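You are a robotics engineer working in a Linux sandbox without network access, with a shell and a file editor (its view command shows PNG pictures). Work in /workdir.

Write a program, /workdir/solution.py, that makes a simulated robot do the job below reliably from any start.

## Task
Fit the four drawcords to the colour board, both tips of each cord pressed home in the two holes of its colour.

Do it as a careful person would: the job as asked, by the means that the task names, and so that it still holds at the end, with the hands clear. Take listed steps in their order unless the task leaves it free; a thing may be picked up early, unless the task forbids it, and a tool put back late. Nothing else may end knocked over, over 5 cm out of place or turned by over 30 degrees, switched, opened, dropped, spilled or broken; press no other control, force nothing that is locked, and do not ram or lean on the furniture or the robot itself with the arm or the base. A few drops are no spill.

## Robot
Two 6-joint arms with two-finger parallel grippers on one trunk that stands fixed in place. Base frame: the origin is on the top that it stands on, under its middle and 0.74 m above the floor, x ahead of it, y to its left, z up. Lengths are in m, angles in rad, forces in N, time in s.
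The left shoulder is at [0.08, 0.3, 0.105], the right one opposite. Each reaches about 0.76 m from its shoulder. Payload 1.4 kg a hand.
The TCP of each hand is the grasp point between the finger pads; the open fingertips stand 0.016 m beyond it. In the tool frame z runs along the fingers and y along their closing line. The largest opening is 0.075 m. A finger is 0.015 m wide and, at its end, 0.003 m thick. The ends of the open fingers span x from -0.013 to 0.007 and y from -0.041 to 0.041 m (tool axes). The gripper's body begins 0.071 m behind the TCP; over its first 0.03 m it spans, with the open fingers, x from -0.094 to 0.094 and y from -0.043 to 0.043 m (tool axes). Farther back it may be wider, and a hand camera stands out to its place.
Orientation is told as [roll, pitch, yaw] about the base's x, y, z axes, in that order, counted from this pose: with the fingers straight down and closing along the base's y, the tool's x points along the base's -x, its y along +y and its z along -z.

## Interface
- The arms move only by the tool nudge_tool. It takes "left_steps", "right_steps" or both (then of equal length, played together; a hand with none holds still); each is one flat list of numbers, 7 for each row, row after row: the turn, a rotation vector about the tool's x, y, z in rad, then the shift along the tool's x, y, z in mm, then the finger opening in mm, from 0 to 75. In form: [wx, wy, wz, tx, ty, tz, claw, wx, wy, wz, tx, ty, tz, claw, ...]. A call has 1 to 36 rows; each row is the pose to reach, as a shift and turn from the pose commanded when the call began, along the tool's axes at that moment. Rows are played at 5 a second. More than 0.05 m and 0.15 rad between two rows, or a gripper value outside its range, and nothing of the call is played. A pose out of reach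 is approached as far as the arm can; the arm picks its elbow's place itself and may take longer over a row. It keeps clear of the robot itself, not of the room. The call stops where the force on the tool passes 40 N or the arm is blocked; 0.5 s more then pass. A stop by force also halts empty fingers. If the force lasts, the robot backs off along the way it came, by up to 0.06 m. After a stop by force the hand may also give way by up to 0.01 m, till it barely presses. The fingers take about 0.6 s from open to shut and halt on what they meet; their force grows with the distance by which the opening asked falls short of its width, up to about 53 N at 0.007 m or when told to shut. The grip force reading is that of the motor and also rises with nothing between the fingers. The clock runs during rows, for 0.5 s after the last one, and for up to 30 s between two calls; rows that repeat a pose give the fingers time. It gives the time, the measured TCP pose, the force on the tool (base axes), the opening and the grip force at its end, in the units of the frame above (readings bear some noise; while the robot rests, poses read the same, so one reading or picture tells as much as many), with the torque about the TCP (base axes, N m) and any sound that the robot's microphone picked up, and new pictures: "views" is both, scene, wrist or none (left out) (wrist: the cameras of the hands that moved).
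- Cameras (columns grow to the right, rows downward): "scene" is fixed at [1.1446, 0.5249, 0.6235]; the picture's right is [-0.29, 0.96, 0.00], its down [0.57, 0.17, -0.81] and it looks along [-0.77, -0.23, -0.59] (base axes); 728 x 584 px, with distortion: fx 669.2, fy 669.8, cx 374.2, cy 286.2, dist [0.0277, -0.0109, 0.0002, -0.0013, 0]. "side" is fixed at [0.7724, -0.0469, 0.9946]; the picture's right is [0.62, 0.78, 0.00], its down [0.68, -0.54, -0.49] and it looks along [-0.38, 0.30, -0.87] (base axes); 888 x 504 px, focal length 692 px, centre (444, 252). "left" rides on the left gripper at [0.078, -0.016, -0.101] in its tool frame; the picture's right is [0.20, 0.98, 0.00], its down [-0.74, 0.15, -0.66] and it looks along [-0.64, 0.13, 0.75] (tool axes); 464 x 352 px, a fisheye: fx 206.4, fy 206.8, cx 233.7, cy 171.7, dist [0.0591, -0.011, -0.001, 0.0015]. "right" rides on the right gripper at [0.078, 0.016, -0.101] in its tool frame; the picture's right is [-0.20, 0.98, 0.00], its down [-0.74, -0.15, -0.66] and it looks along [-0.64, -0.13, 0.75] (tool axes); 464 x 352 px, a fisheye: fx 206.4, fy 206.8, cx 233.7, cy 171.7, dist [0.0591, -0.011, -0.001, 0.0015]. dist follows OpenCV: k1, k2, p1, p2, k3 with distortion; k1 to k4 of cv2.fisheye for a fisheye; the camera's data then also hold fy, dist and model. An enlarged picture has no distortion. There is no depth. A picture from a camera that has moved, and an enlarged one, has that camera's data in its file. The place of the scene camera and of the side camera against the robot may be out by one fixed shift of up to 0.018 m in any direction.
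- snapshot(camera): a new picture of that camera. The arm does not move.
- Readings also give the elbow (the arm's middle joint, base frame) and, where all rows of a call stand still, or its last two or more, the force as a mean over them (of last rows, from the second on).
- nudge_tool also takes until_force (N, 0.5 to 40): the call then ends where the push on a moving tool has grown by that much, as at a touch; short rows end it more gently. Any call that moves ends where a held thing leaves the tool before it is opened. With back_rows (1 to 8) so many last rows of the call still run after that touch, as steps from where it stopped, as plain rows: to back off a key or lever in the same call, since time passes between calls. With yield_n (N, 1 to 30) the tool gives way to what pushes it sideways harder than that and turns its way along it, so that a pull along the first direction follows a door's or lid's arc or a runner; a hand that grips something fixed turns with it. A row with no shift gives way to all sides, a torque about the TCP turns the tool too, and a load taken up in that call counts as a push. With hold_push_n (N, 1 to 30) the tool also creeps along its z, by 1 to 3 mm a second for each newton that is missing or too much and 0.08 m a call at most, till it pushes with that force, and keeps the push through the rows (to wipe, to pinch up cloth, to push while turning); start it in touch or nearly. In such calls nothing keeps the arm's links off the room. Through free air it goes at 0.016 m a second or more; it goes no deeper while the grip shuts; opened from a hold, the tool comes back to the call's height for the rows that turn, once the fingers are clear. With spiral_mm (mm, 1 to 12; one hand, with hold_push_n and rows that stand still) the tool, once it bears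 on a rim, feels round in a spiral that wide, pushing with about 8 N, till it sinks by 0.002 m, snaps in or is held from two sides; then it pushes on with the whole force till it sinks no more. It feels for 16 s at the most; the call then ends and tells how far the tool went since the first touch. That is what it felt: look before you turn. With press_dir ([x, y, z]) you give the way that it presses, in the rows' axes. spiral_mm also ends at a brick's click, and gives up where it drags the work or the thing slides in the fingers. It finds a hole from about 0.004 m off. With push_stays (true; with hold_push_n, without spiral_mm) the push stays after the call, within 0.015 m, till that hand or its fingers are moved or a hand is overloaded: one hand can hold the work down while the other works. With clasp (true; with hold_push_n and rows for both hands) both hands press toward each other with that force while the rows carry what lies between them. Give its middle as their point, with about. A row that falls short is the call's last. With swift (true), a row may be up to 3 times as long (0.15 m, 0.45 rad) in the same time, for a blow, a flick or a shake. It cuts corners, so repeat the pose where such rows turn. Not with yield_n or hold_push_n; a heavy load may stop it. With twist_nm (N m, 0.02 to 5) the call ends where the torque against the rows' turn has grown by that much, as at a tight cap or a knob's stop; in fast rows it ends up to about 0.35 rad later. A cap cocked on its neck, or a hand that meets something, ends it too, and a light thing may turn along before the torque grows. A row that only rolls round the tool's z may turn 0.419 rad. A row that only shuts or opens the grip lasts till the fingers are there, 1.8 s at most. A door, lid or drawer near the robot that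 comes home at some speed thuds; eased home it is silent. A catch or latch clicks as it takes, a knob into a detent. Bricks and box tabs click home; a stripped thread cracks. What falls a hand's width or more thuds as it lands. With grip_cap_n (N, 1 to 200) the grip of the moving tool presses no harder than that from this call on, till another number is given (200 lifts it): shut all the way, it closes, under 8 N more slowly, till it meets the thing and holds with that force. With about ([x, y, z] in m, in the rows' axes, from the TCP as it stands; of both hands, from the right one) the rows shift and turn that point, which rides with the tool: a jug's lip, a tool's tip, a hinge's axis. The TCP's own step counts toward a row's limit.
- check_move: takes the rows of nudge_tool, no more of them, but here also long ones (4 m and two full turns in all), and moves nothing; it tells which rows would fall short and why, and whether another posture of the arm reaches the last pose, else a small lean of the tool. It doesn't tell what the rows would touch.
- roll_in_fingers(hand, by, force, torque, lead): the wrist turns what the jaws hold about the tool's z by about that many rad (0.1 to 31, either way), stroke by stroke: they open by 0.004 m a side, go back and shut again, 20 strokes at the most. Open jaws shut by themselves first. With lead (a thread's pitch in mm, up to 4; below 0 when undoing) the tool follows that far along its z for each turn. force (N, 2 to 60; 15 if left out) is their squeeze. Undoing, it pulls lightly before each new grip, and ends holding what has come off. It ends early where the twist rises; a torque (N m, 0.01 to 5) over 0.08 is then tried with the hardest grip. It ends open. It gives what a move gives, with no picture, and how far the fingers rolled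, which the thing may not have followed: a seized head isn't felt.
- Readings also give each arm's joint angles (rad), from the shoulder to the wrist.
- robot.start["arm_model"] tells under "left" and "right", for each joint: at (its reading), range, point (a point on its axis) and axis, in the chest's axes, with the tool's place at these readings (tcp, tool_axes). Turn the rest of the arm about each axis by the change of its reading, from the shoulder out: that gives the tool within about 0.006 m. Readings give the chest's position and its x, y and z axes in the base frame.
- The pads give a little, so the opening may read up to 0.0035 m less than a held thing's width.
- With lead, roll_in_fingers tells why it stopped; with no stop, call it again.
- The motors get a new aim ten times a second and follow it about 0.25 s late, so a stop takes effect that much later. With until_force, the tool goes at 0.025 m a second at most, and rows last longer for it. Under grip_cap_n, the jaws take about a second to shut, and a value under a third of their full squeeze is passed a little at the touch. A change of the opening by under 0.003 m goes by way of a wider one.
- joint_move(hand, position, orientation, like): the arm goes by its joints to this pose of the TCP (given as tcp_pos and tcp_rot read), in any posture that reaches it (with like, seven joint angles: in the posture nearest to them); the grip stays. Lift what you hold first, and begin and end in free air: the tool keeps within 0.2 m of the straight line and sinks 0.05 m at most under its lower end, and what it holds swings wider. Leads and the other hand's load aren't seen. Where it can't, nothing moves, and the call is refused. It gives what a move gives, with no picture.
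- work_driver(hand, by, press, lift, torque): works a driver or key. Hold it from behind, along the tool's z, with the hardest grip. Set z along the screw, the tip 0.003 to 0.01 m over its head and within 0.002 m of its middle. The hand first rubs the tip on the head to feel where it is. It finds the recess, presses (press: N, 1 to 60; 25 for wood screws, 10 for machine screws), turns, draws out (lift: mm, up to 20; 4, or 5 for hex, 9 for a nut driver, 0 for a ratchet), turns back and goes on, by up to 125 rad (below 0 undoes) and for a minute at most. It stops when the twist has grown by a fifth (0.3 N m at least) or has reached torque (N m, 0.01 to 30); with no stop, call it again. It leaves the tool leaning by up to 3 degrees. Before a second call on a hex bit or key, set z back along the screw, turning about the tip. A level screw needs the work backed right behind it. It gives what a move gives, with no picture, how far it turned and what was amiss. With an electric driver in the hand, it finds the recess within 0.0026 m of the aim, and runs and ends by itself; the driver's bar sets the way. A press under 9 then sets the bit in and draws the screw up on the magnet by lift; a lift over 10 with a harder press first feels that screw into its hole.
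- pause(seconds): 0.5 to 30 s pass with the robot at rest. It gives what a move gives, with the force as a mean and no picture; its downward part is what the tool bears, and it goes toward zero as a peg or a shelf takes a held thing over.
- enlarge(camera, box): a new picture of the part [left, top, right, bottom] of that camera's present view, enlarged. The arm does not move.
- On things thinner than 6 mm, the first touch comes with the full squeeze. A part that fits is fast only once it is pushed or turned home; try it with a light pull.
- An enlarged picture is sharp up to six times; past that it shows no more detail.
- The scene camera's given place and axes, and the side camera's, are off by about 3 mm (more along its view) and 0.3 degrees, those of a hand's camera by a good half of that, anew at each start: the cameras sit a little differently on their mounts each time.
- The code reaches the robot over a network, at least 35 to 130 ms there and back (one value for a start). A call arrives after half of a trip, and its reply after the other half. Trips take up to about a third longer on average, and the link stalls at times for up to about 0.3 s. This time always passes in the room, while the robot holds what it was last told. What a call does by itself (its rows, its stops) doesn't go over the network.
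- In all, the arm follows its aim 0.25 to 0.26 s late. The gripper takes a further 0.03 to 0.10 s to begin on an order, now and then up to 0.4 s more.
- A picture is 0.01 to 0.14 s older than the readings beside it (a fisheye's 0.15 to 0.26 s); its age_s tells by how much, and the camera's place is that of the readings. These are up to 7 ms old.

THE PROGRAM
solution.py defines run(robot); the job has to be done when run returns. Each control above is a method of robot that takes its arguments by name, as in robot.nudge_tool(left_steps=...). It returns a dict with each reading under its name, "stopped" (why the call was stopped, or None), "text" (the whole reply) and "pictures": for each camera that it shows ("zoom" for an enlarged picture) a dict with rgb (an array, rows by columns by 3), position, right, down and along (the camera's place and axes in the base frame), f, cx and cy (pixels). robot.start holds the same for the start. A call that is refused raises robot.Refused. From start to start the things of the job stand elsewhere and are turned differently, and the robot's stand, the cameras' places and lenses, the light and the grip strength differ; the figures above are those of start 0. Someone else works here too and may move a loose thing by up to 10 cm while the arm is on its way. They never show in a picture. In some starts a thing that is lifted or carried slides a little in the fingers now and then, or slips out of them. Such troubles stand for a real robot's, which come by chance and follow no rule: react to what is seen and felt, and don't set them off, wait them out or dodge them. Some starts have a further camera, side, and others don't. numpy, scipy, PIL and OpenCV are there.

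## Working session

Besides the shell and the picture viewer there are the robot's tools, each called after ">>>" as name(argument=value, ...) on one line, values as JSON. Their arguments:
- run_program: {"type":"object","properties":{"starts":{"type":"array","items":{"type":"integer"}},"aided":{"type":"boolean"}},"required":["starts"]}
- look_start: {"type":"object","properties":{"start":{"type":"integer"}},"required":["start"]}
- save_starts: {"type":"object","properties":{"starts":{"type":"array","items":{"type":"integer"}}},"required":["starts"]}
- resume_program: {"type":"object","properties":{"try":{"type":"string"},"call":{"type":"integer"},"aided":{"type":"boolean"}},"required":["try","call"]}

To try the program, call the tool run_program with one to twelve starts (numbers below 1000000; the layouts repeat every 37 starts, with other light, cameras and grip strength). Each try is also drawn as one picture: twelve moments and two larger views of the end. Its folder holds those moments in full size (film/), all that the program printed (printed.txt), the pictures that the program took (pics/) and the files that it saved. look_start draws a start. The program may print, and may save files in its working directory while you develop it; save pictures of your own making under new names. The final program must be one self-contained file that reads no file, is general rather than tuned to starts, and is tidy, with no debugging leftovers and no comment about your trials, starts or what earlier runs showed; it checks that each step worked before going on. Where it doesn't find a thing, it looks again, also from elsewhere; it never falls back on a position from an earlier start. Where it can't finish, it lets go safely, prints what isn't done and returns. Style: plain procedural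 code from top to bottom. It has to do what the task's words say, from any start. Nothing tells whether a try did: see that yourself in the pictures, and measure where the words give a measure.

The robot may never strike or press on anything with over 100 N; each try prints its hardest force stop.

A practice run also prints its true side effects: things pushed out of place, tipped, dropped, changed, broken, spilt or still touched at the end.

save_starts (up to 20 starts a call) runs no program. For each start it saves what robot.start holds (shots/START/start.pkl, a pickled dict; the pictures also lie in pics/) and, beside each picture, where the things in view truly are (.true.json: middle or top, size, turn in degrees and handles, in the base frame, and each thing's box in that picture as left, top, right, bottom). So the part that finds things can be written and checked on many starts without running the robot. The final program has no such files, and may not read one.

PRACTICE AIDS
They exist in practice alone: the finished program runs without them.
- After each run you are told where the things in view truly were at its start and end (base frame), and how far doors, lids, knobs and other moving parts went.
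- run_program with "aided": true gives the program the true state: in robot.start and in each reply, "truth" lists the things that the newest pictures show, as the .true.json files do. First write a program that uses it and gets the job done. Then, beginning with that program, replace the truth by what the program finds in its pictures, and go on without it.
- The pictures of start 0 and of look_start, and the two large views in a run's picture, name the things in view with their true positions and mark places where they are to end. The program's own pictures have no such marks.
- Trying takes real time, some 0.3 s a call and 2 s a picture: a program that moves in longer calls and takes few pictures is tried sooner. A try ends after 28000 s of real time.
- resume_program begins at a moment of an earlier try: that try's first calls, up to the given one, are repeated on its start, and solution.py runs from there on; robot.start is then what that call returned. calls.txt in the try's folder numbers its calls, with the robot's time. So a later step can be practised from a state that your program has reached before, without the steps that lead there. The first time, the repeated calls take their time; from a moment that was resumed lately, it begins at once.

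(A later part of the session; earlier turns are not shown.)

```bash
cd /workdir; cat src/p5_move.py src/p6_tips.py src/p7_start.py
```

```text
# ---------------------------------------------------------------- the table and what stands on it

def table_grid():
    X, Y = np.meshgrid(*[np.arange(-MAP_HALF, MAP_HALF, MAP_STEP)] * 2, indexing='ij')
    return np.stack([X, Y, X * 0], -1)


def cell(chart, places):
    i = np.clip(np.rint((places[..., :2] + MAP_HALF) / MAP_STEP).astype(int), 0, len(chart) - 1)
    return chart[i[..., 0], i[..., 1]]


def distance_to(mask):
    return cv2.distanceTransform((~mask).astype(np.uint8), cv2.DIST_L2, 5) * MAP_STEP


def surface(places):
    return BOARD_TOP * (abs(places[..., :2]) < BOARD_HALF).all(-1)


def chart_table(views):
    """Chart the heights to keep above: whatever is not seen to be bare table counts as tall."""
    places = table_grid()
    board = (abs(places[..., :2]) < BOARD_HALF + .003).all(-1)
    around = (abs(places[..., :2]) < BOARD_HALF + .1).all(-1) & ~board
    bare = brown = dark = 0
    for view in views:
        u = project(view, places)
        rgb = np.stack([sample(cv2.blur(view['rgb'][..., i], (2, 2)), u, 0) for i in range(3)], -1) + 1.
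        known = around & sample(view['pale'], u, 0)
        if known.sum() > 500:
            ratio = np.log(rgb / np.median(rgb[known], 0))
            shade, plain = ratio.mean(2), sample(view['label'], u, 0) == 0
            bare = bare + ((abs(shade) < .3) & (np.ptp(ratio, axis=2) < .12))
            brown = brown + ((shade > -.9) & (ratio[..., 0] - ratio[..., 2] > .25) & plain)
            dark = dark + ((shade < -.7) & plain & (view['camera'] != 'left'))
    free = (bare >= 2) & (bare > brown) | board
    solid = (distance_to(distance_to(free) > .022) <= .022) | (distance_to(distance_to(free | (dark < 2)) > .008) <= .008)
    solid = distance_to(distance_to(solid) > .04) > .04
    S.open_table = distance_to(solid) - distance_to(~solid)
    S.heights = np.where(S.open_table < .012, TALL, BOARD_TOP * board)


def hand_parts(opening):
    """Points on each finger, the gripper's body, the wrist, the camera and its bracket, in tool axes."""
    fingers = [np.array([[x, side * (opening / 2 + share * thick), z] for x, z, thick in FINGER for share in (0, 1)]) for side in (-1, 1)]
    body = np.stack(combinations([-.094, -.06, -.025, .008], [-.04, 0, .04], [-.066, -.101]), 1)
    rim = heading(np.arange(8) * np.pi / 4)
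    wrist = np.concatenate([rim * radius + [-.044, 0, z] for radius, z in ((.035, -.11), (.04, -.15), (.055, -.18), (.055, -.22))])
    cube = np.stack(combinations([-.0125, .0125], [-.0125, .0125], [-.019, .004]), 1) @ S.mount[1].T + S.mount[0]
    bracket = np.concatenate([np.linspace([.01, 0, -.14], cube.mean(0), 3) + corner for corner in .005 * np.r_[np.eye(3), -np.eye(3)]])
    return [*fingers, body, wrist, cube, bracket]


@lru_cache
def hand_distances(opening):
    """A table of the distance to the hand, negative inside it."""
    grid = np.stack(np.meshgrid(*[np.arange(*ends, HAND_STEP) for ends in HAND_BOX.T], indexing='ij'), -1)
    table = np.full(grid.shape[:3], .03)
    for part in hand_parts(opening):
        faces = np.unique(ConvexHull(part).equations.round(5), axis=0)
        near = ((grid > part.min(0) - .03) & (grid < part.max(0) + .03)).all(-1)
        boxed = np.linalg.norm(grid[near] - np.clip(grid[near], part.min(0), part.max(0)), axis=1)
        table[near] = np.minimum(table[near], np.maximum((grid[near] @ faces[:, :3].T + faces[:, 3]).max(1), np.where(boxed, boxed, -1)))
    return table


def guess_shape(colour):
    """Until a cord that was let go on the board is traced, take it to fill all the arches that it may form."""
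    t = np.linspace(0, np.pi, 15)[:, None]
    start = HOLES[2 * colour + 1] + UP * .02
    ends = [[0, -.09, 0]] if 2 * colour in S.seated else [[-.03, .06, 0], [.02, .08, 0], [.07, .06, 0], [.05, 0, 0]]
    S.shapes[colour] = np.concatenate([start + np.multiply(end, .5 - np.cos(t) / 2) + [lean, 0, .46 * CORD_LENGTH] * np.sin(t)
                                       for end in ends for lean in (-.02, .02)])


def clearances(p, R, opening, but=None, hanging=0.):
    """For tool poses: the gap to everything rigid (the fingertips may touch), and that to the cords on the board, up to 3 cm."""
    local = np.concatenate(hand_parts(opening))
    points = p[:, None] + local @ R.transpose(0, 2, 1)
    gaps = points[..., 2] - cell(S.heights, points)
    rigid = np.where(local[:, 2] > .007, gaps + .02 * (gaps > -.002), gaps).min(1)
    table = hand_distances(opening)

    def gap_to(places):
        i = np.rint(((places - p[:, None]) @ R - HAND_BOX[0]) / HAND_STEP).astype(int)
        return table[tuple(np.moveaxis(np.clip(i, 0, np.array(table.shape) - 1), -1, 0))].min(1)

    for k in S.seated:
        rigid = np.minimum(rigid, gap_to(HOLES[k] + UP * np.array([[.004], [.011], [.018]])) - TIP_RADIUS)
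    cords = np.concatenate([np.full((1, 3), 9.)] + [points for colour, points in S.shapes.items() if colour != but])
    soft = gap_to(cords)
    if hanging:
        below = p[:, None] - UP * np.linspace(0, hanging, 8)[:, None] + R[:, None, :, 0] * [.06, .06, 0]
        soft = np.minimum(soft, cKDTree(cords).query(below)[0].min(1) - .01)
    return rigid, soft


# ---------------------------------------------------------------- moving

def note(reply):
    S.reply, S.q = reply, np.array(reply['left_joint angles'])[JOINTS]
    S.slack = np.tanh((S.command[0] - S.q[0]) / .003)
    heard = ' '.join(line for line in reply['text'].split('\n') if line.startswith('heard'))
    S.snapped = S.snapped or 'snap' in heard or 'click' in heard
    S.popped = S.popped or 'pop' in heard


def play(waypoints, pace=1., rest=2):
    """Command the motors through these angles and rest there. Tells whether the arm went all the way."""
    path, last = [], S.command
    for q in waypoints:
        p, R, _, _ = chain(np.linspace(last, q, 9))
        rows = max(8 * np.linalg.norm(np.diff(p, axis=0), axis=1).max() / .04,
                   8 * np.linalg.norm(rotvec(R[1:] @ R[:-1].transpose(0, 2, 1)), axis=1).max() / .135,
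                   abs(q - last).max() / .15)
        path += list(np.linspace(last, q, int(rows / pace) + 2)[1:])
        last = q
    path += [last] * rest
    for i in range(0, len(path), 36):
        part = np.array(path[i:i + 36])
        p0, R0, _, _ = chain(S.command)
        p, R, _, _ = chain(part)
        rows = np.c_[rotvec(R0.T @ R), (p - p0) @ R0 * 1000, np.full(len(part), S.opening * 1000)]
        S.command = part[-1]
        note(S.robot.nudge_tool(left_steps=rows.ravel().tolist()))
        if S.reply['stopped'] or 'out of reach' in S.reply['text']:
            S.command, S.adrift = S.q, True
            return False
    return True


def go(waypoints, pace=1., rest=2):
    """Bring the motors through these angles, leading each by as much as it trails in that direction."""
    commands, last, command = [], S.q, S.command
    for q in waypoints:
        S.step = q - last
        command = np.where(abs(S.step) > .0012, q + np.where(S.step > 0, S.lag[0], S.lag[1]), command + S.step)
        commands.append(command)
        last = q
    arrived = play(commands, pace, rest)
    if S.adrift and hand()[0][2] > .05:
        resync()
    return arrived


def straight(p, R, pace=.5, rest=2):
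    p0, R0 = hand()
    t = np.linspace(0, 1, int(np.linalg.norm(p - p0) / .02) + 2)[1:, None]
    return go(reaching(p0 + (p - p0) * t, rotation(rotvec(R @ R0.T) * t) @ R0), pace, rest)


def glide(places, goal, pace=.5):
    """Take the TCP through places while the wrist's joints turn evenly to their angles in a goal."""
    q = np.linspace(S.q, goal, len(places) + 1)[1:]
    for _ in range(20):
        q[:, :3] = (q[:, :3] + motor_angles(places, tool_pose(q)[1])[:, :3]) / 2
    return go(within_range(q), pace, 0)


def creep(p, R):
    """Move slowly through free air, and learn from it how far the joints trail here. Gives what is left of the way."""
    sure = not S.adrift
    if straight(p, R, .4) and sure:
        moved = np.array([S.step > .004, S.step < -.004])
        surprise = ((np.clip(S.command - S.q, -2.5 * LAG, 2.5 * LAG) - S.lag) * moved).sum(0)
        S.lag += surprise * np.where(moved, .7, .35)
    return p - hand()[0]


def within_range(q):
    return np.clip(q, *S.range.T)


def reaching(p, R):
    """Motor angles for tool poses; where one is out of reach, the fingers are tipped out or in as far as it takes."""
    tips = np.array([0, *np.outer(np.arange(3, 76, 3), [1, -1]).ravel()]) * DEG
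    axes = heading(outward(p) + np.pi / 2)[..., None, :] * tips[:, None]
    q = motor_angles(p[..., None, :], rotation(axes.reshape(-1, 3)).reshape(*axes.shape, 3) @ R[..., None, :, :])
    misfit = abs(q - within_range(q))[..., 1:4].sum(-1)
    return within_range(np.take_along_axis(q, misfit.argmin(-1)[..., None, None], -2)[..., 0, :])


def resync():
    """After a stop the commanded pose is unknown; a move by joints to where the arm stands sets it anew."""
    p, R, _, _ = chain(S.q)
    try:
        reply = S.robot.joint_move(hand='left', position=p.tolist(), like=S.reply['left_joint angles'],
                                   orientation=Rotation.from_matrix(R @ np.diag([-1., 1, -1])).as_euler('xyz').tolist())
    except S.robot.Refused:
        return
    S.command, S.adrift = S.q, bool(reply['stopped'])
    note(reply)


def travel(goal, hanging=0., but=None, pace=1.):
    """Go to these motor angles by the lowest way that clears everything, with a cord hanging below if any."""
    (a, b), R = tool_pose(np.array([S.q, goal]))
    routes = [np.linspace(a, b, 4)[1:3]]
    routes += [np.array([[a[0] - back, y, a[2]], [b[0] - back, y, b[2]]]) for y in (a[1], b[1], -.16, .16) for back in (0, .05)]
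    routes += [np.array([[x, a[1], a[2]], [x, b[1], b[2]]]) for x in (-.15, -.07, .21)]
    options = []
    for level in (0, .1, .14, .18, .22, .26, .3):
        ends = reaching(np.maximum([a, b], [-9, -9, level]), R)
        direct = np.linspace(*ends, 4)[1:3]
        detours = [reaching(np.maximum(corners, [-9, -9, level]), tool_pose(direct)[1]) for corners in routes]
        for bends in [direct] + (detours if level else []):
            vias = [S.q, ends[0], *bends, ends[1], goal]
            path = np.concatenate([np.linspace(*leg, n)[1:] for *leg, n in zip(vias, vias[1:], (5, 9, 9, 9, 5))])[:-1]
            places, axes = tool_pose(path)
            rigid, soft = clearances(places, axes, S.opening, but, hanging)
            steps = np.linalg.norm(np.diff(places[:, :2], axis=0), axis=1)
            dragging = np.maximum(hanging - places[1:, 2], 0) * steps
            cost = 10 * np.maximum(.02 - rigid, 0).sum() + 3 * np.maximum(.025 - soft, 0).sum() + 30 * dragging.sum()
            options.append((cost + .1 * level + .1 * steps.sum() + .02 * (bends is not direct), vias))
    vias = min(options, key=lambda option: option[0])[1]
    kept = [q for last, q in zip(vias, vias[1:-1]) if min(abs(q - last).max(), abs(q - goal).max()) > .02]
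    return go(kept + [goal], pace, 3)


def set_fingers(opening):
    S.opening = opening
    play([], rest=4)
    return S.reply['left_opening']


# ---------------------------------------------------------------- finding tips

def outlines():
    """A tip's outline, shrunk and grown a little, for each whole degree between its axis and the sight line."""
    slant = np.arange(91)[:, None, None] * DEG
    normal = np.arange(72)[:, None] * 5 * DEG
    along = (PROFILE[:, 0] - BODY_MIDDLE) * np.sin(slant) * np.cos(normal)
    support = (along + PROFILE[:, 1] * np.hypot(np.cos(slant) * np.cos(normal), np.sin(normal))).max(2)
    around = np.arange(-14, 15) * np.interp(slant, [20 * DEG, 40 * DEG], [360 / 29, 11]) * DEG
    facing = np.maximum(np.cos(normal - around), 1e-6)
    radii = [((support[..., None] + offset) / facing).min(1) for offset in (-.0009, .0009)]
    return [r[..., None] * heading(around[:, 0])[..., :2] for r in radii]


INSIDE, OUTSIDE = outlines()


def colour_mask(view, colour, printed=0.):
    """Where the view shows this colour. The marks printed on the board count only so much, seated tips not at all."""
    a, b = HOLES[2 * colour], HOLES[2 * colour + 1]
    rim = heading(np.arange(24) * 15 * DEG) * (RING + .001)
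    bar = np.array([.0022, 0, 0])
    shapes = [(shape, printed) for shape in (a + rim, b + rim, np.array([a + bar, b + bar, b - bar, a - bar]))]
    shapes += [(np.r_[HOLES[k] + rim / 2, HOLES[k] + rim * .45 + UP * .023], 0) for k in S.seated if k // 2 == colour]
    weight = np.ones(view['label'].shape, np.float32)
    for shape, value in shapes:
        cv2.fillPoly(weight, [cv2.convexHull(np.rint(project(view, shape) * 8).astype(np.int32))], value, shift=3)
    return weight * (view['label'] == colour + 1)


def blurred(view, image, place, width):
    sigma = max(.4, width * view['f'] / np.linalg.norm(place - view['position']))
    return cv2.GaussianBlur(image.astype(np.float32), (0, 0), sigma)


def behind_board(view, places):
    """Whether the board's top hides places that lie beside it."""
    sight = view['position'] - places
    rise = (BOARD_TOP + .001 - places[..., 2:]) / sight[..., 2:]
    return (rise[..., 0] > 0) & (surface(places) == 0) & (surface(places + rise * sight) > 0)


def silhouette(view, images, centres, axes):
    """For poses of a tip: the share of its outline with its colour inside, with its colour outside, and with bare ground inside."""
    middle = centres + BODY_MIDDLE * axes
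    sight = unit(middle - view['position'])
    across = unit(np.cross(sight, axes))
    plane = np.stack([np.cross(across, sight), across], 1)
    slant = np.rint(np.arccos(np.minimum(abs((sight * axes).sum(1)), 1)) / DEG).astype(int)
    stub = centres[:, None] + axes[:, None] * np.array([[-.0185], [-.02], [-.022]])
    inside = np.concatenate([middle[:, None] + INSIDE[slant] @ plane, stub], 1)
    right, bare = (sample(image, project(view, inside)) for image in images[::2])
    spill = sample(images[1], project(view, middle[:, None] + OUTSIDE[slant] @ plane))
    return np.array([right.mean(1), spill.mean(1), (bare * ~behind_board(view, inside)).mean(1)])


def ground_gap(centres, axes):
    """How far tips in these poses are above the table or the board; a pin may be in a hole."""
    flat = np.sqrt(np.maximum(1 - axes[..., 2] ** 2, 0))
    gaps = [centres[..., 2] + along * axes[..., 2] - radius * flat - surface(centres + along * axes)
            for along, radius in ((PIN_END - .001, .002), (SHOULDER, .006), (-.008, .006), (-.016, .0036))]
    pins = centres + (PIN_END - .004) * axes
    in_hole = np.linalg.norm(pins[..., None, :2] - HOLES[:, :2], axis=-1).min(-1) < .003
    gaps[0] = np.where(in_hole, np.maximum(gaps[0], 0), gaps[0])
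    return np.min(gaps, 0)


def resting(centres, axes):
    """A cost for tips that float or sink in, and for any whose pin points farther up than its taper allows."""
    gap = ground_gap(centres, axes)
    return .1 * np.log1p((gap / np.where(gap < 0, .001, .004)) ** 2) + .5 * np.maximum(axes[:, 2] - .3, 0)


def lying_flat(centres, axes):
    return resting(centres, axes) + .02 * np.log1p((axes[:, 2] / np.where(axes[:, 2] > 0, .25, .15)) ** 2)


def near_to(centre, axis, shift=.003, angle=.15):
    """A cost for tips that are far from a given pose."""
    return lambda centres, axes: .03 * (np.log1p((((centres - centre) / shift) ** 2).sum(1)) + (((axes - axis) / angle) ** 2).sum(1))


def fit_tip(views, colour, centre, axis, prior):
    """The pose of a tip near a place that suits the views best, by a shrinking random search.

    Each view may be out by about its 'doubt'; that shift is searched for as well.
    """
    random = np.random.default_rng(0)
    images = [[blurred(view, mask, centre, .0006) for mask in (colour_mask(view, colour, .4), colour_mask(view, colour), view['pale'])]
              for view in views]
    shifts, weights = np.zeros((len(views), 3)), np.array([-.3, 1, 1])
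    axes = unit(random.normal(size=(600, 3)))
    if axis is None:
        axes[::2] = unit(axes[::2] * [1, 1, 0])
        centres = centre - BODY_MIDDLE * axes
    else:
        centres = centre + .002 * random.normal(size=(600, 3)) + axis * random.uniform(-.012, .012, (600, 1))
        axes = unit(axis + .15 * random.random((600, 1)) * axes)
    for step in np.geomspace(1.5, .05, 20):
        shares = np.array([silhouette(view, masks, centres + shift, axes) for view, masks, shift in zip(views, images, shifts)])
        cost = weights @ shares.sum(0) + prior(centres, axes)
        best = np.argsort(cost)[:12]
        right, spill, bare = shares[..., best[0]].T
        tip = SimpleNamespace(colour=colour, radius=TIP_RADIUS, centre=centres[best[0]], axis=axes[best[0]], cost=cost[best[0]],
                              proof=right - spill - bare, bare=bare, views=views, shifts=shifts)
        for i, view in enumerate(views if step < .8 and len(views) > 1 else []):
            tries = shifts[i] + np.linspace(0, .7 * view['doubt'], 40)[:, None] * random.normal(size=(40, 3))
            misfit = weights @ silhouette(view, images[i], tip.centre + tries, np.tile(tip.axis, (40, 1)))
            shifts[i] = tries[np.argmin(misfit + .03 * ((tries / view['doubt']) ** 2).sum(1))]
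        middles, axes = (centres + BODY_MIDDLE * axes)[best], axes[best]
        parent = random.integers(len(best), size=240)
        size = step * random.uniform(.2, 1, (240, 1))
        flip = np.where(random.random((240, 1)) < .2 * (axis is None), -1, 1)
        axes = np.r_[axes, unit(flip * axes[parent] + .25 * size * random.normal(size=(240, 3)))]
        centres = np.r_[middles, middles[parent] + .002 * size * random.normal(size=(240, 3))] - BODY_MIDDLE * axes
    return tip


def convincing(tip):
    return tip.proof.max() > .48 and tip.bare.max() < .35


def seen_in_depth(tip):
    """Whether two views show the tip from directions far enough apart to fix its pose."""
    sights = np.array([unit(view['position'] - tip.centre) for view, proof in zip(tip.views, tip.proof) if proof > .33])
    return len(sights) > 1 and (sights @ sights.T).min() < np.cos(25 * DEG)


def find_tips(views, colour, places, prior):
    """Loose tips of a colour whose bodies lie at or near some of these places, the clearest first."""
    for k in S.seated:
        places = places[np.linalg.norm(places - HOLES[k] - UP * .012, axis=1) > .013]
    if not views or not len(places):
        return []
    middle, score, tips = np.median(places, 0), 0, []
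    for view in views:
        solid = blurred(view, colour_mask(view, colour, .3) - .3 * view['pale'], middle, .003)
        score = score + sample(solid - .6 * blurred(view, colour_mask(view, colour), middle, .011), project(view, places))
    places, score = places[score > .25], score[score > .25]
    for _ in range(6):
        if not len(score):
            break
        place = places[score.argmax()]
        tip = fit_tip(views, colour, place, None, prior)
        if convincing(tip) and all(np.linalg.norm(tip.centre - t.centre) > .011 for t in tips):
            tips.append(tip)
        keep = np.linalg.norm(places - place, axis=1) > .016
        places, score = places[keep], score[keep]
    return sorted(tips, key=lambda t: t.cost)


# ---------------------------------------------------------------- getting to know the place

def find_board():
    """Search the fixed cameras' pictures for the board; lift and swing the arm aside if it is hidden."""
    for swing in (0, .7, -.7):
        if swing:
            play([within_range(np.array([swing, -.1, 1.6, 1., np.pi / 2, 0]))])
        cameras = [c for c in ('scene', 'side', 'left') if c in S.robot.start['pictures']]
        for camera in cameras:
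            score, S.board = search_board(S.robot.snapshot(camera=camera)['pictures'][camera])
            if score > 4.5:
                return True
    return False


def survey():
    """Look at the board from all round, which calibrates the arm, and chart the table from those views."""
    p, R = hand()
    go([reaching(p + UP * .06, turn(R[:, 1], -.3) @ R)], rest=0)
    sights = []
    for ahead, aside, height, azimuth, lean in ((-.03, 0, .17, 0, 15), (-.08, -.13, .17, -45, 15), (-.03, 0, .14, 65, -50),
                                                (.06, 0, .14, 65, -35), (.05, .05, .14, 5, 20), (.03, .1, .16, -50, -50),
                                                (-.03, .01, .14, -75, -50), (.05, -.05, .13, -45, 25), (-.1, 0, .2, 0, 35)):
        out = outward(np.zeros(3))
        pose = turn(UP, out) @ [ahead, aside, height], leaning(out + azimuth * DEG, lean * DEG)
        go([reaching(*pose)], rest=4)
        sights.append((hand_view(rough=True), S.q, S.slack))
        if len(sights) == 2:
            views = fixed_views()
    while len(S.sights) > 5 and calibrate().max() > 7:
        del S.sights[calibrate().argmax()]
    D_say('survey', len(S.sights), calibrate().round(1), mm(S.calibration))  #D
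    for view, q, slack in sights:
        position, axes = camera_pose(q, slack)
        views.append(dict(view, position=position, axes=axes))
    chart_table(views + fixed_views())
    return len(S.sights) >= 5


def begin(robot):
    S.robot, S.opening, S.adrift, S.snapped, S.popped = robot, OPEN, False, False, False
    S.calibration, S.sights, S.fixed, S.seated, S.proud = np.zeros(19), [], {}, set(), {}
    S.lag, S.error = np.array([LAG, -LAG]), np.zeros(3)
    S.lying, S.shapes, S.failed, S.cleared, S.pressed = [np.zeros((0, 3))] * 4, {}, [], [], []
    load_arm(robot.start)
```

```bash
cd /workdir; cat src/p4_board.py; cat dev/log.py; cat dev/e12.py
```

```text
# ---------------------------------------------------------------- the board and the calibration

def ring_scores(view, places, step):
    """For each colour, how like a ring of the board the surroundings of each place on a grid are."""
    label = sample(view['label'], project(view, places), 0)
    n = int(.02 / step)
    r = np.hypot(*np.mgrid[-n:n + 1, -n:n + 1]) * step
    inner, outer = r < RING - .001, (r > RING + .002) & (r < .0205)
    kernel = (inner / inner.sum() - outer / outer.sum()).astype(np.float32)
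    return [cv2.filter2D((label == k + 1).astype(np.float32), -1, kernel) for k in range(4)]


def search_board(picture):
    """The board's place and turn in the base frame by one picture's own camera data, and a score up to 8."""
    step = .004
    X, Y = np.meshgrid(np.arange(0, .9, step), np.arange(-.3, .9, step), indexing='ij')
    view = make_view(picture, picture['position'], camera_axes(picture))
    scores = ring_scores(view, np.stack([X, Y, X * 0 + BOARD_TOP], -1), step)
    scores = [cv2.GaussianBlur(maximum_filter(s, 3), (3, 3), 0) for s in scores]
    best = 0, None
    for yaw in np.arange(0, 360, 3) * DEG:
        shifts = np.rint(HOLES @ turn(UP, yaw).T / step).astype(int)
        total = sum(np.roll(scores[k // 2], -shifts[k, :2], (0, 1)) for k in range(8))
        i = total.argmax()
        if total.flat[i] > best[0]:
            best = total.flat[i], np.array([X.flat[i], Y.flat[i], 0, yaw])
    return best


def ring_edges(view, reach):
    """Pixels where a ring's rim meets the white of the board, and the hole of each."""
    radii = RING + np.linspace(-reach, reach, 25)
    spokes = heading(np.arange(40) * np.pi / 20)[:, None] * radii[:, None]
    u = project(view, HOLES[:, None, None] + spokes)
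    label, pale = sample(view['label'], u, 0), sample(view['pale'], u, 0)
    white = sample(view['rgb'].min(2).astype(np.float32), u)
    pixels, holes = [], []
    for k, j in zip(*np.nonzero(pale[..., -1])):
        inside = np.nonzero(label[k, j] == k // 2 + 1)[0]
        if len(inside) < 3 or inside[-1] > 20:
            continue
        w = white[k, j]
        low, high = np.median(w[inside]), w[inside[-1]:].max()
        i = inside[0] + np.argmax(w[inside[0]:] > (low + high) / 2)
        if high > 1.6 * low and w[-1] > .8 * high and i > 0 and w[i] > w[i - 1]:
            share = ((low + high) / 2 - w[i - 1]) / (w[i] - w[i - 1])
            pixels.append(u[k, j, i - 1] * (1 - share) + u[k, j, i] * share)
            holes.append(k)
    return np.array(pixels), np.array(holes, int)


def fit_to_board(view, shift, angle):
    """The camera's pose that puts the rings where the view shows them, or None.

    shift and angle tell how far the view's own pose may be out.
    """
    def moved(x):
        return dict(view, position=view['position'] + x[:3], axes=rotation(x[3:6]) @ view['axes'])

    def misses(x, directions, holes):
        position, directions = view['position'] + x[:3], directions @ rotation(x[3:6]).T
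        distance = (BOARD_TOP - position[2]) / directions[:, 2]
        return position + directions * distance[:, None] - HOLES[holes], distance

    def prior(x):
        return np.r_[x[:3] / shift, x[3:6] / angle, x[6] / .5]

    def rim_misses(x):
        miss, distance = misses(x, directions, holes)
        return np.r_[((np.linalg.norm(miss, axis=1) - RING) * view['f'] / distance - x[6]) / .3, prior(x)]

    x = np.zeros(7)
    if shift > .005:
        X, Y = np.meshgrid(*[np.arange(-.14, .14, .002)] * 2)
        places = np.stack([X, Y, X * 0 + BOARD_TOP], -1)
        scores = ring_scores(view, places, .002)
        near = [scores[k // 2] * (np.linalg.norm(places - HOLES[k], axis=2) < .04) for k in range(8)]
        holes = [k for k in range(8) if near[k].max() > .5]
        if len(holes) < 3:
            return None
        directions = unit(places.reshape(-1, 3)[[near[k].argmax() for k in holes]] - view['position'])
        x = least_squares(lambda x: np.r_[misses(x, directions, holes)[0].ravel() / .0015, prior(x)],
                          x, loss='soft_l1', x_scale=.01).x
    for reach in (.006, .004):
        pixels, holes = ring_edges(moved(x), reach)
        if len(holes) < 30:
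            return None
        directions = rays(view, pixels)
        fit = least_squares(rim_misses, x, loss='cauchy', x_scale=.01)
        x = fit.x
    good = abs(rim_misses(x)[:-7]) < 2.5
    if (np.bincount(holes[good], minlength=8) > 10).sum() < 3 or good.mean() < .6:
        return None
    return dict(moved(x), covariance=np.linalg.inv(fit.jac.T @ fit.jac)[:6, :6])


def calibrate():
    """Fit the joints' offsets, the board's pose and the camera's mount to all sights of the board.

    Gives how far each sight is from that fit, in standard deviations.
    """
    spread = np.r_[.01, .02, .02, [.06] * 3, [.03] * 3, .003, .003, .05, [.002] * 3, [.004] * 3, .004]
    q, slack, positions, axes, weights = map(np.array, zip(*S.sights))

    def misfit(x):
        p, R = camera_pose(q, slack, x)
        miss = np.c_[p - positions, rotvec(R @ axes.transpose(0, 2, 1))]
        return np.r_[x / spread, apply(weights, miss).ravel()]

    fit = least_squares(misfit, S.calibration, x_scale=.01, loss='soft_l1', f_scale=2)
    S.calibration = fit.x
    return np.linalg.norm(fit.fun[len(spread):].reshape(-1, 6), axis=1)


def hand_view(rough=False):
    """A view from the hand's camera. Where it shows the board, it refines the calibration and S.error.

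    S.error is how far the TCP truly lies from where the calibration puts it in this posture.
    """
    if (abs(S.command - S.q) > 2.5 * LAG).any():
        play([], rest=3)
    picture = dict(S.robot.snapshot(camera='left')['pictures']['left'], camera='left')
    view = make_view(picture, *camera_pose(S.q, S.slack))
    fitted = fit_to_board(view, *((.02, .1) if rough else (.004, .02)))
    S.error = np.zeros(3)
    if fitted is None:
        return dict(view, doubt=.002)
    covariance = fitted['covariance']
    if all(abs(sight[0] - S.q).max() > .05 for sight in S.sights):
        weight = np.linalg.cholesky(np.linalg.inv(.3 * covariance + np.diag([.0004] * 3 + [.002] * 3) ** 2)).T
        S.sights.append((S.q, S.slack, fitted['position'], fitted['axes'], weight))
        calibrate()
    position, axes = camera_pose(S.q, S.slack)
    model = np.diag([.001] * 3 + [.003] * 3) ** 2
    x = model @ np.linalg.solve(model + covariance, np.r_[fitted['position'] - position, rotvec(fitted['axes'] @ axes.T)])
    S.error = x[:3] + np.cross(x[3:], hand()[0] - position)
    return dict(view, position=position + x[:3], axes=rotation(x[3:]) @ axes, doubt=.0005)


def fixed_views():
    """New views from the fixed cameras; each is placed by the board as soon as it shows enough of it."""
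    for camera in ('scene', 'side'):
        if camera not in S.robot.start['pictures']:
            continue
        picture = dict(S.robot.snapshot(camera=camera)['pictures'][camera], camera=camera, doubt=.0005)
        if camera in S.fixed:
            S.fixed[camera] = make_view(picture, S.fixed[camera]['position'], S.fixed[camera]['axes'])
            continue
        axes = turn(UP, S.board[3])
        view = make_view(picture, (picture['position'] - S.board[:3]) @ axes, axes.T @ camera_axes(picture))
        view = fit_to_board(view, .03, .03)
        zoom = view and enlarged(view, UP * BOARD_TOP, .11)
        fitted = zoom and fit_to_board(zoom, .005, .005)
        if fitted and np.trace(fitted['covariance'][3:, 3:]) < .003 ** 2:
            S.fixed[camera] = dict(view, position=fitted['position'], axes=fitted['axes'] @ zoom['axes'].T @ view['axes'])
    return list(S.fixed.values())



import pickle,time,traceback
np.set_printoptions(precision=4,suppress=True,linewidth=200)
class Capped(Exception): pass
CAP=750
LOG=[];VIEWS=[];PANELS=[];SHOTS=[];STATES=[]
class Spy:
    def __init__(s,r,side=True):
        s.r=r;s.start=dict(r.start);s.Refused=r.Refused;s.n=0;s.truth={};s.pics=0;s.side='side' in r.start['pictures']
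        if not side: s.start['pictures']={k:v for k,v in r.start['pictures'].items() if k!='side'}
    def __getattr__(s,n):
        f=getattr(s.r,n)
        def g(**k):
            if s.n>=CAP: raise Capped()
            r=f(**k);s.n+=1;s.last=r;s.pics+=len(r.get('pictures') or ())
            if r.get('truth'):
                for c in COLOURS:
                    t=[np.r_[toboard(t['centre'])*1000,t.get('tilt',-1)] for t in r['truth'] if t['name']==c+' cord tip']
                    if t: s.truth[c]=t
            return r
        return g
_play=play
def play(w,pace=1.,rest=2):
    q0=S.q;c0=S.command;ok=_play(w,pace,rest);r=S.reply
    LOG.append(dict(kind='move',n=S.robot.n,q0=q0,c0=c0,q=S.q,c=S.command,F=r['left_force'],T=r['left_torque'],t=r['time_s'],o=r['left_opening']))
    x=[l for l in r['text'].split('\n') if l and not l.startswith(('left_','right_','chest','time','left joints','stops so far'))]
    if x or not ok: say('   !',S.robot.n,r['time_s'],r['stopped'],[l[:200] for l in x])
    return ok
TRACE=open('trace.txt','w')
def say(*a): print(*a,file=TRACE,flush=True)
def keep(v,tag=''):
    if v is None: return
    w=dict({k:x for k,x in v.items() if k not in('label','pale')},tag=tag,q=S.q,slack=S.slack,n=S.robot.n,seated=set(S.seated))
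    w['rgb']=cv2.imencode('.jpg',v['rgb'],[1,95,cv2.IMWRITE_JPEG_SAMPLING_FACTOR,cv2.IMWRITE_JPEG_SAMPLING_FACTOR_444])[1];VIEWS.append(w);return v
def dump(name='log.pkl'):
    fx={c:{k:x for k,x in v.items() if k not in('label','pale','rgb')} for c,v in S.fixed.items()}
    pickle.dump(dict(log=LOG,views=VIEWS,states=STATES,S=dict({k:v for k,v in vars(S).items() if k not in('robot','reply')},fixed=fx)),open(name,'wb'))
def toboard(c): return (np.array(c)-[.4375,.339,0])@turn(UP,np.pi/4)
def mm(x): return np.round(np.array(x)*1000,1).tolist()
def crop(v,im,P,r=.022,n=260):
    u=project(v,P);h=r*v['f']/np.linalg.norm(P-v['position']);M=np.array([[n/2/h,0,n/2-u[0]*n/2/h],[0,n/2/h,n/2-u[1]*n/2/h]])
    return cv2.warpAffine(im,M,(n,n)),M
def panel(v,t,sh,txt,n=160,r=.03):
    im,M=crop(v,v['rgb'],t.centre,r,n);c=t.centre+sh
    mid=c+BODY_MIDDLE*t.axis;s=unit(mid-v['position']);ac=unit(np.cross(s,t.axis));pl=np.stack([np.cross(ac,s),ac]);sl=int(round(np.arccos(min(1,abs(s@t.axis)))/DEG))
    for u in project(v,mid+(INSIDE[sl]+OUTSIDE[sl])/2@pl): cv2.circle(im,tuple(np.rint(M@np.r_[u,1]).astype(int)),1,(255,255,0),-1)
    cv2.circle(im,tuple(np.rint(M@np.r_[project(v,c+PIN_END*t.axis),1]).astype(int)),2,(255,0,255),-1)
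    cv2.putText(im,txt,(2,12),0,.38,(0,0,0),3);cv2.putText(im,txt,(2,12),0,.38,(255,255,255),1)
    return im[:,:,::-1].copy()
def terr(t):
    T=S.robot.truth.get(COLOURS[t.colour])
    if not T: return ''
    g=min(T,key=lambda g:np.linalg.norm(g[:3]-t.centre*1000));return f" e{np.round(t.centre*1000-g[:3]).astype(int).tolist()}/{g[3]:.0f}"
def D_say(*a): say(f"[{S.robot.n} {S.reply['time_s']:.0f}s]",*a)
def D_tips(tag,views,tips,extra=None):
    out=[]
    for t in tips[:2]:
        out.append(f"{COLOURS[t.colour][0]}{np.round(t.centre*1000).astype(int).tolist()} az{np.arctan2(t.axis[1],t.axis[0])/DEG:.0f} tilt{np.arccos(-t.axis[2])/DEG:.0f} p{np.round(t.proof,2)} b{t.bare.max():.2f}"+terr(t))
    if extra:
        h,p,R=extra;t=tips[0];a=t.axis@R;out.append(f"was {mm(h.centre)} {np.arctan2(-h.axis[0],h.axis[2])/DEG:.0f} now {mm((t.centre-p)@R)} {np.arctan2(-a[0],a[2])/DEG:.0f} {np.arcsin(a[1])/DEG:.0f}")
    D_say(tag,len(tips),' | '.join(out),[np.round(g).astype(int).tolist() for g in S.robot.truth.get(COLOURS[S.cur],[])] if not tips else '')
    if not tag.startswith('check') or tag.startswith('check 0'):
        for v in views: keep(v,tag)
    for t in tips[:1 if tag!='examine' else 2]:
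        for v,sh in zip(views,t.shifts): PANELS.append(panel(v,t,sh,f"{S.robot.n} {tag} {v['camera']}"))
def D_state(tag,p): D_say(tag,mm(hand()[0]-p),'F',S.reply['left_force'],'open',S.reply['left_opening'])
def D_pin(tag,held,hole): D_say(tag,mm(pin_place(held)-HOLES[hole]),'F',S.reply['left_force'])
def D_shot(tag,P=(0,0,.06),r=.16):
    if not SHOOT: return
    for v in list(S.fixed.values())[:SHOOT]:
        z=enlarged(v,np.array(P),r)
        if z: im,_=crop(z,z['rgb'],np.array(P),r,360);cv2.putText(im,f"{S.robot.n} {tag}",(2,14),0,.5,(0,0,0),1);SHOTS.append(im[:,:,::-1].copy())
def D_chart():
    STATES.append(dict(n=S.robot.n,lying=list(S.lying),seated=set(S.seated),q=S.q))
    D_say('chart',[len(x) for x in S.lying],[int(lies_on_board(c)) for c in range(4)])
def sheet(ims,cols,name,per):
    for k in range(0,len(ims),per):
        x=ims[k:k+per];x=x+[x[0]*0]*(-len(x)%cols);cv2.imwrite(f'{name}{k//per}.jpg',np.vstack([np.hstack(x[i:i+cols]) for i in range(0,len(x),cols)]))
def finish():
    sheet(PANELS,12,'fits',96);sheet(SHOTS,5,'shots',20);dump()
    print('calls',S.robot.n,'pictures',S.robot.pics,'cpu',round(time.process_time()),'side' if 'side' in S.fixed else 'no side',sorted(S.seated))
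_fit_cord=fit_cord
def fit_cord(c):
    S.cur=c;D_say('=====',COLOURS[c]);_fit_cord(c);D_say('seated',sorted(S.seated))
_run=run
def run(robot):
    try: _run(Spy(robot,WITH_SIDE(robot)))
    except Capped: print('capped')
    except BaseException: traceback.print_exc(file=TRACE);TRACE.flush();raise
    finally: finish()
def D_shapes(views):
    STATES.append(dict(n=S.robot.n,shapes=dict(S.shapes),seated=set(S.seated),q=S.q,lying=list(S.lying)))
    D_say('shapes',{c:(len(P),np.round(P.min(0)*1000).astype(int).tolist(),np.round(P.max(0)*1000).astype(int).tolist()) for c,P in S.shapes.items() if c==S.cur})
    for v in views: keep(v,'wide')
    if not S.shapes: return
    for v in (views[0],views[2]):
        P=np.array([HOLES[2*S.cur][0]*.5+.02,.04,.06]);im,M=crop(v,v['rgb'],P,.15,360)
        for u in project(v,np.concatenate(list(S.shapes.values()))): cv2.circle(im,tuple(np.rint(M@np.r_[u,1]).astype(int)),1,(255,0,255),-1)
        cv2.putText(im,f"{S.robot.n} traced",(2,14),0,.5,(0,0,0),1);SHOTS.append(im[:,:,::-1].copy())
CAP=900
```

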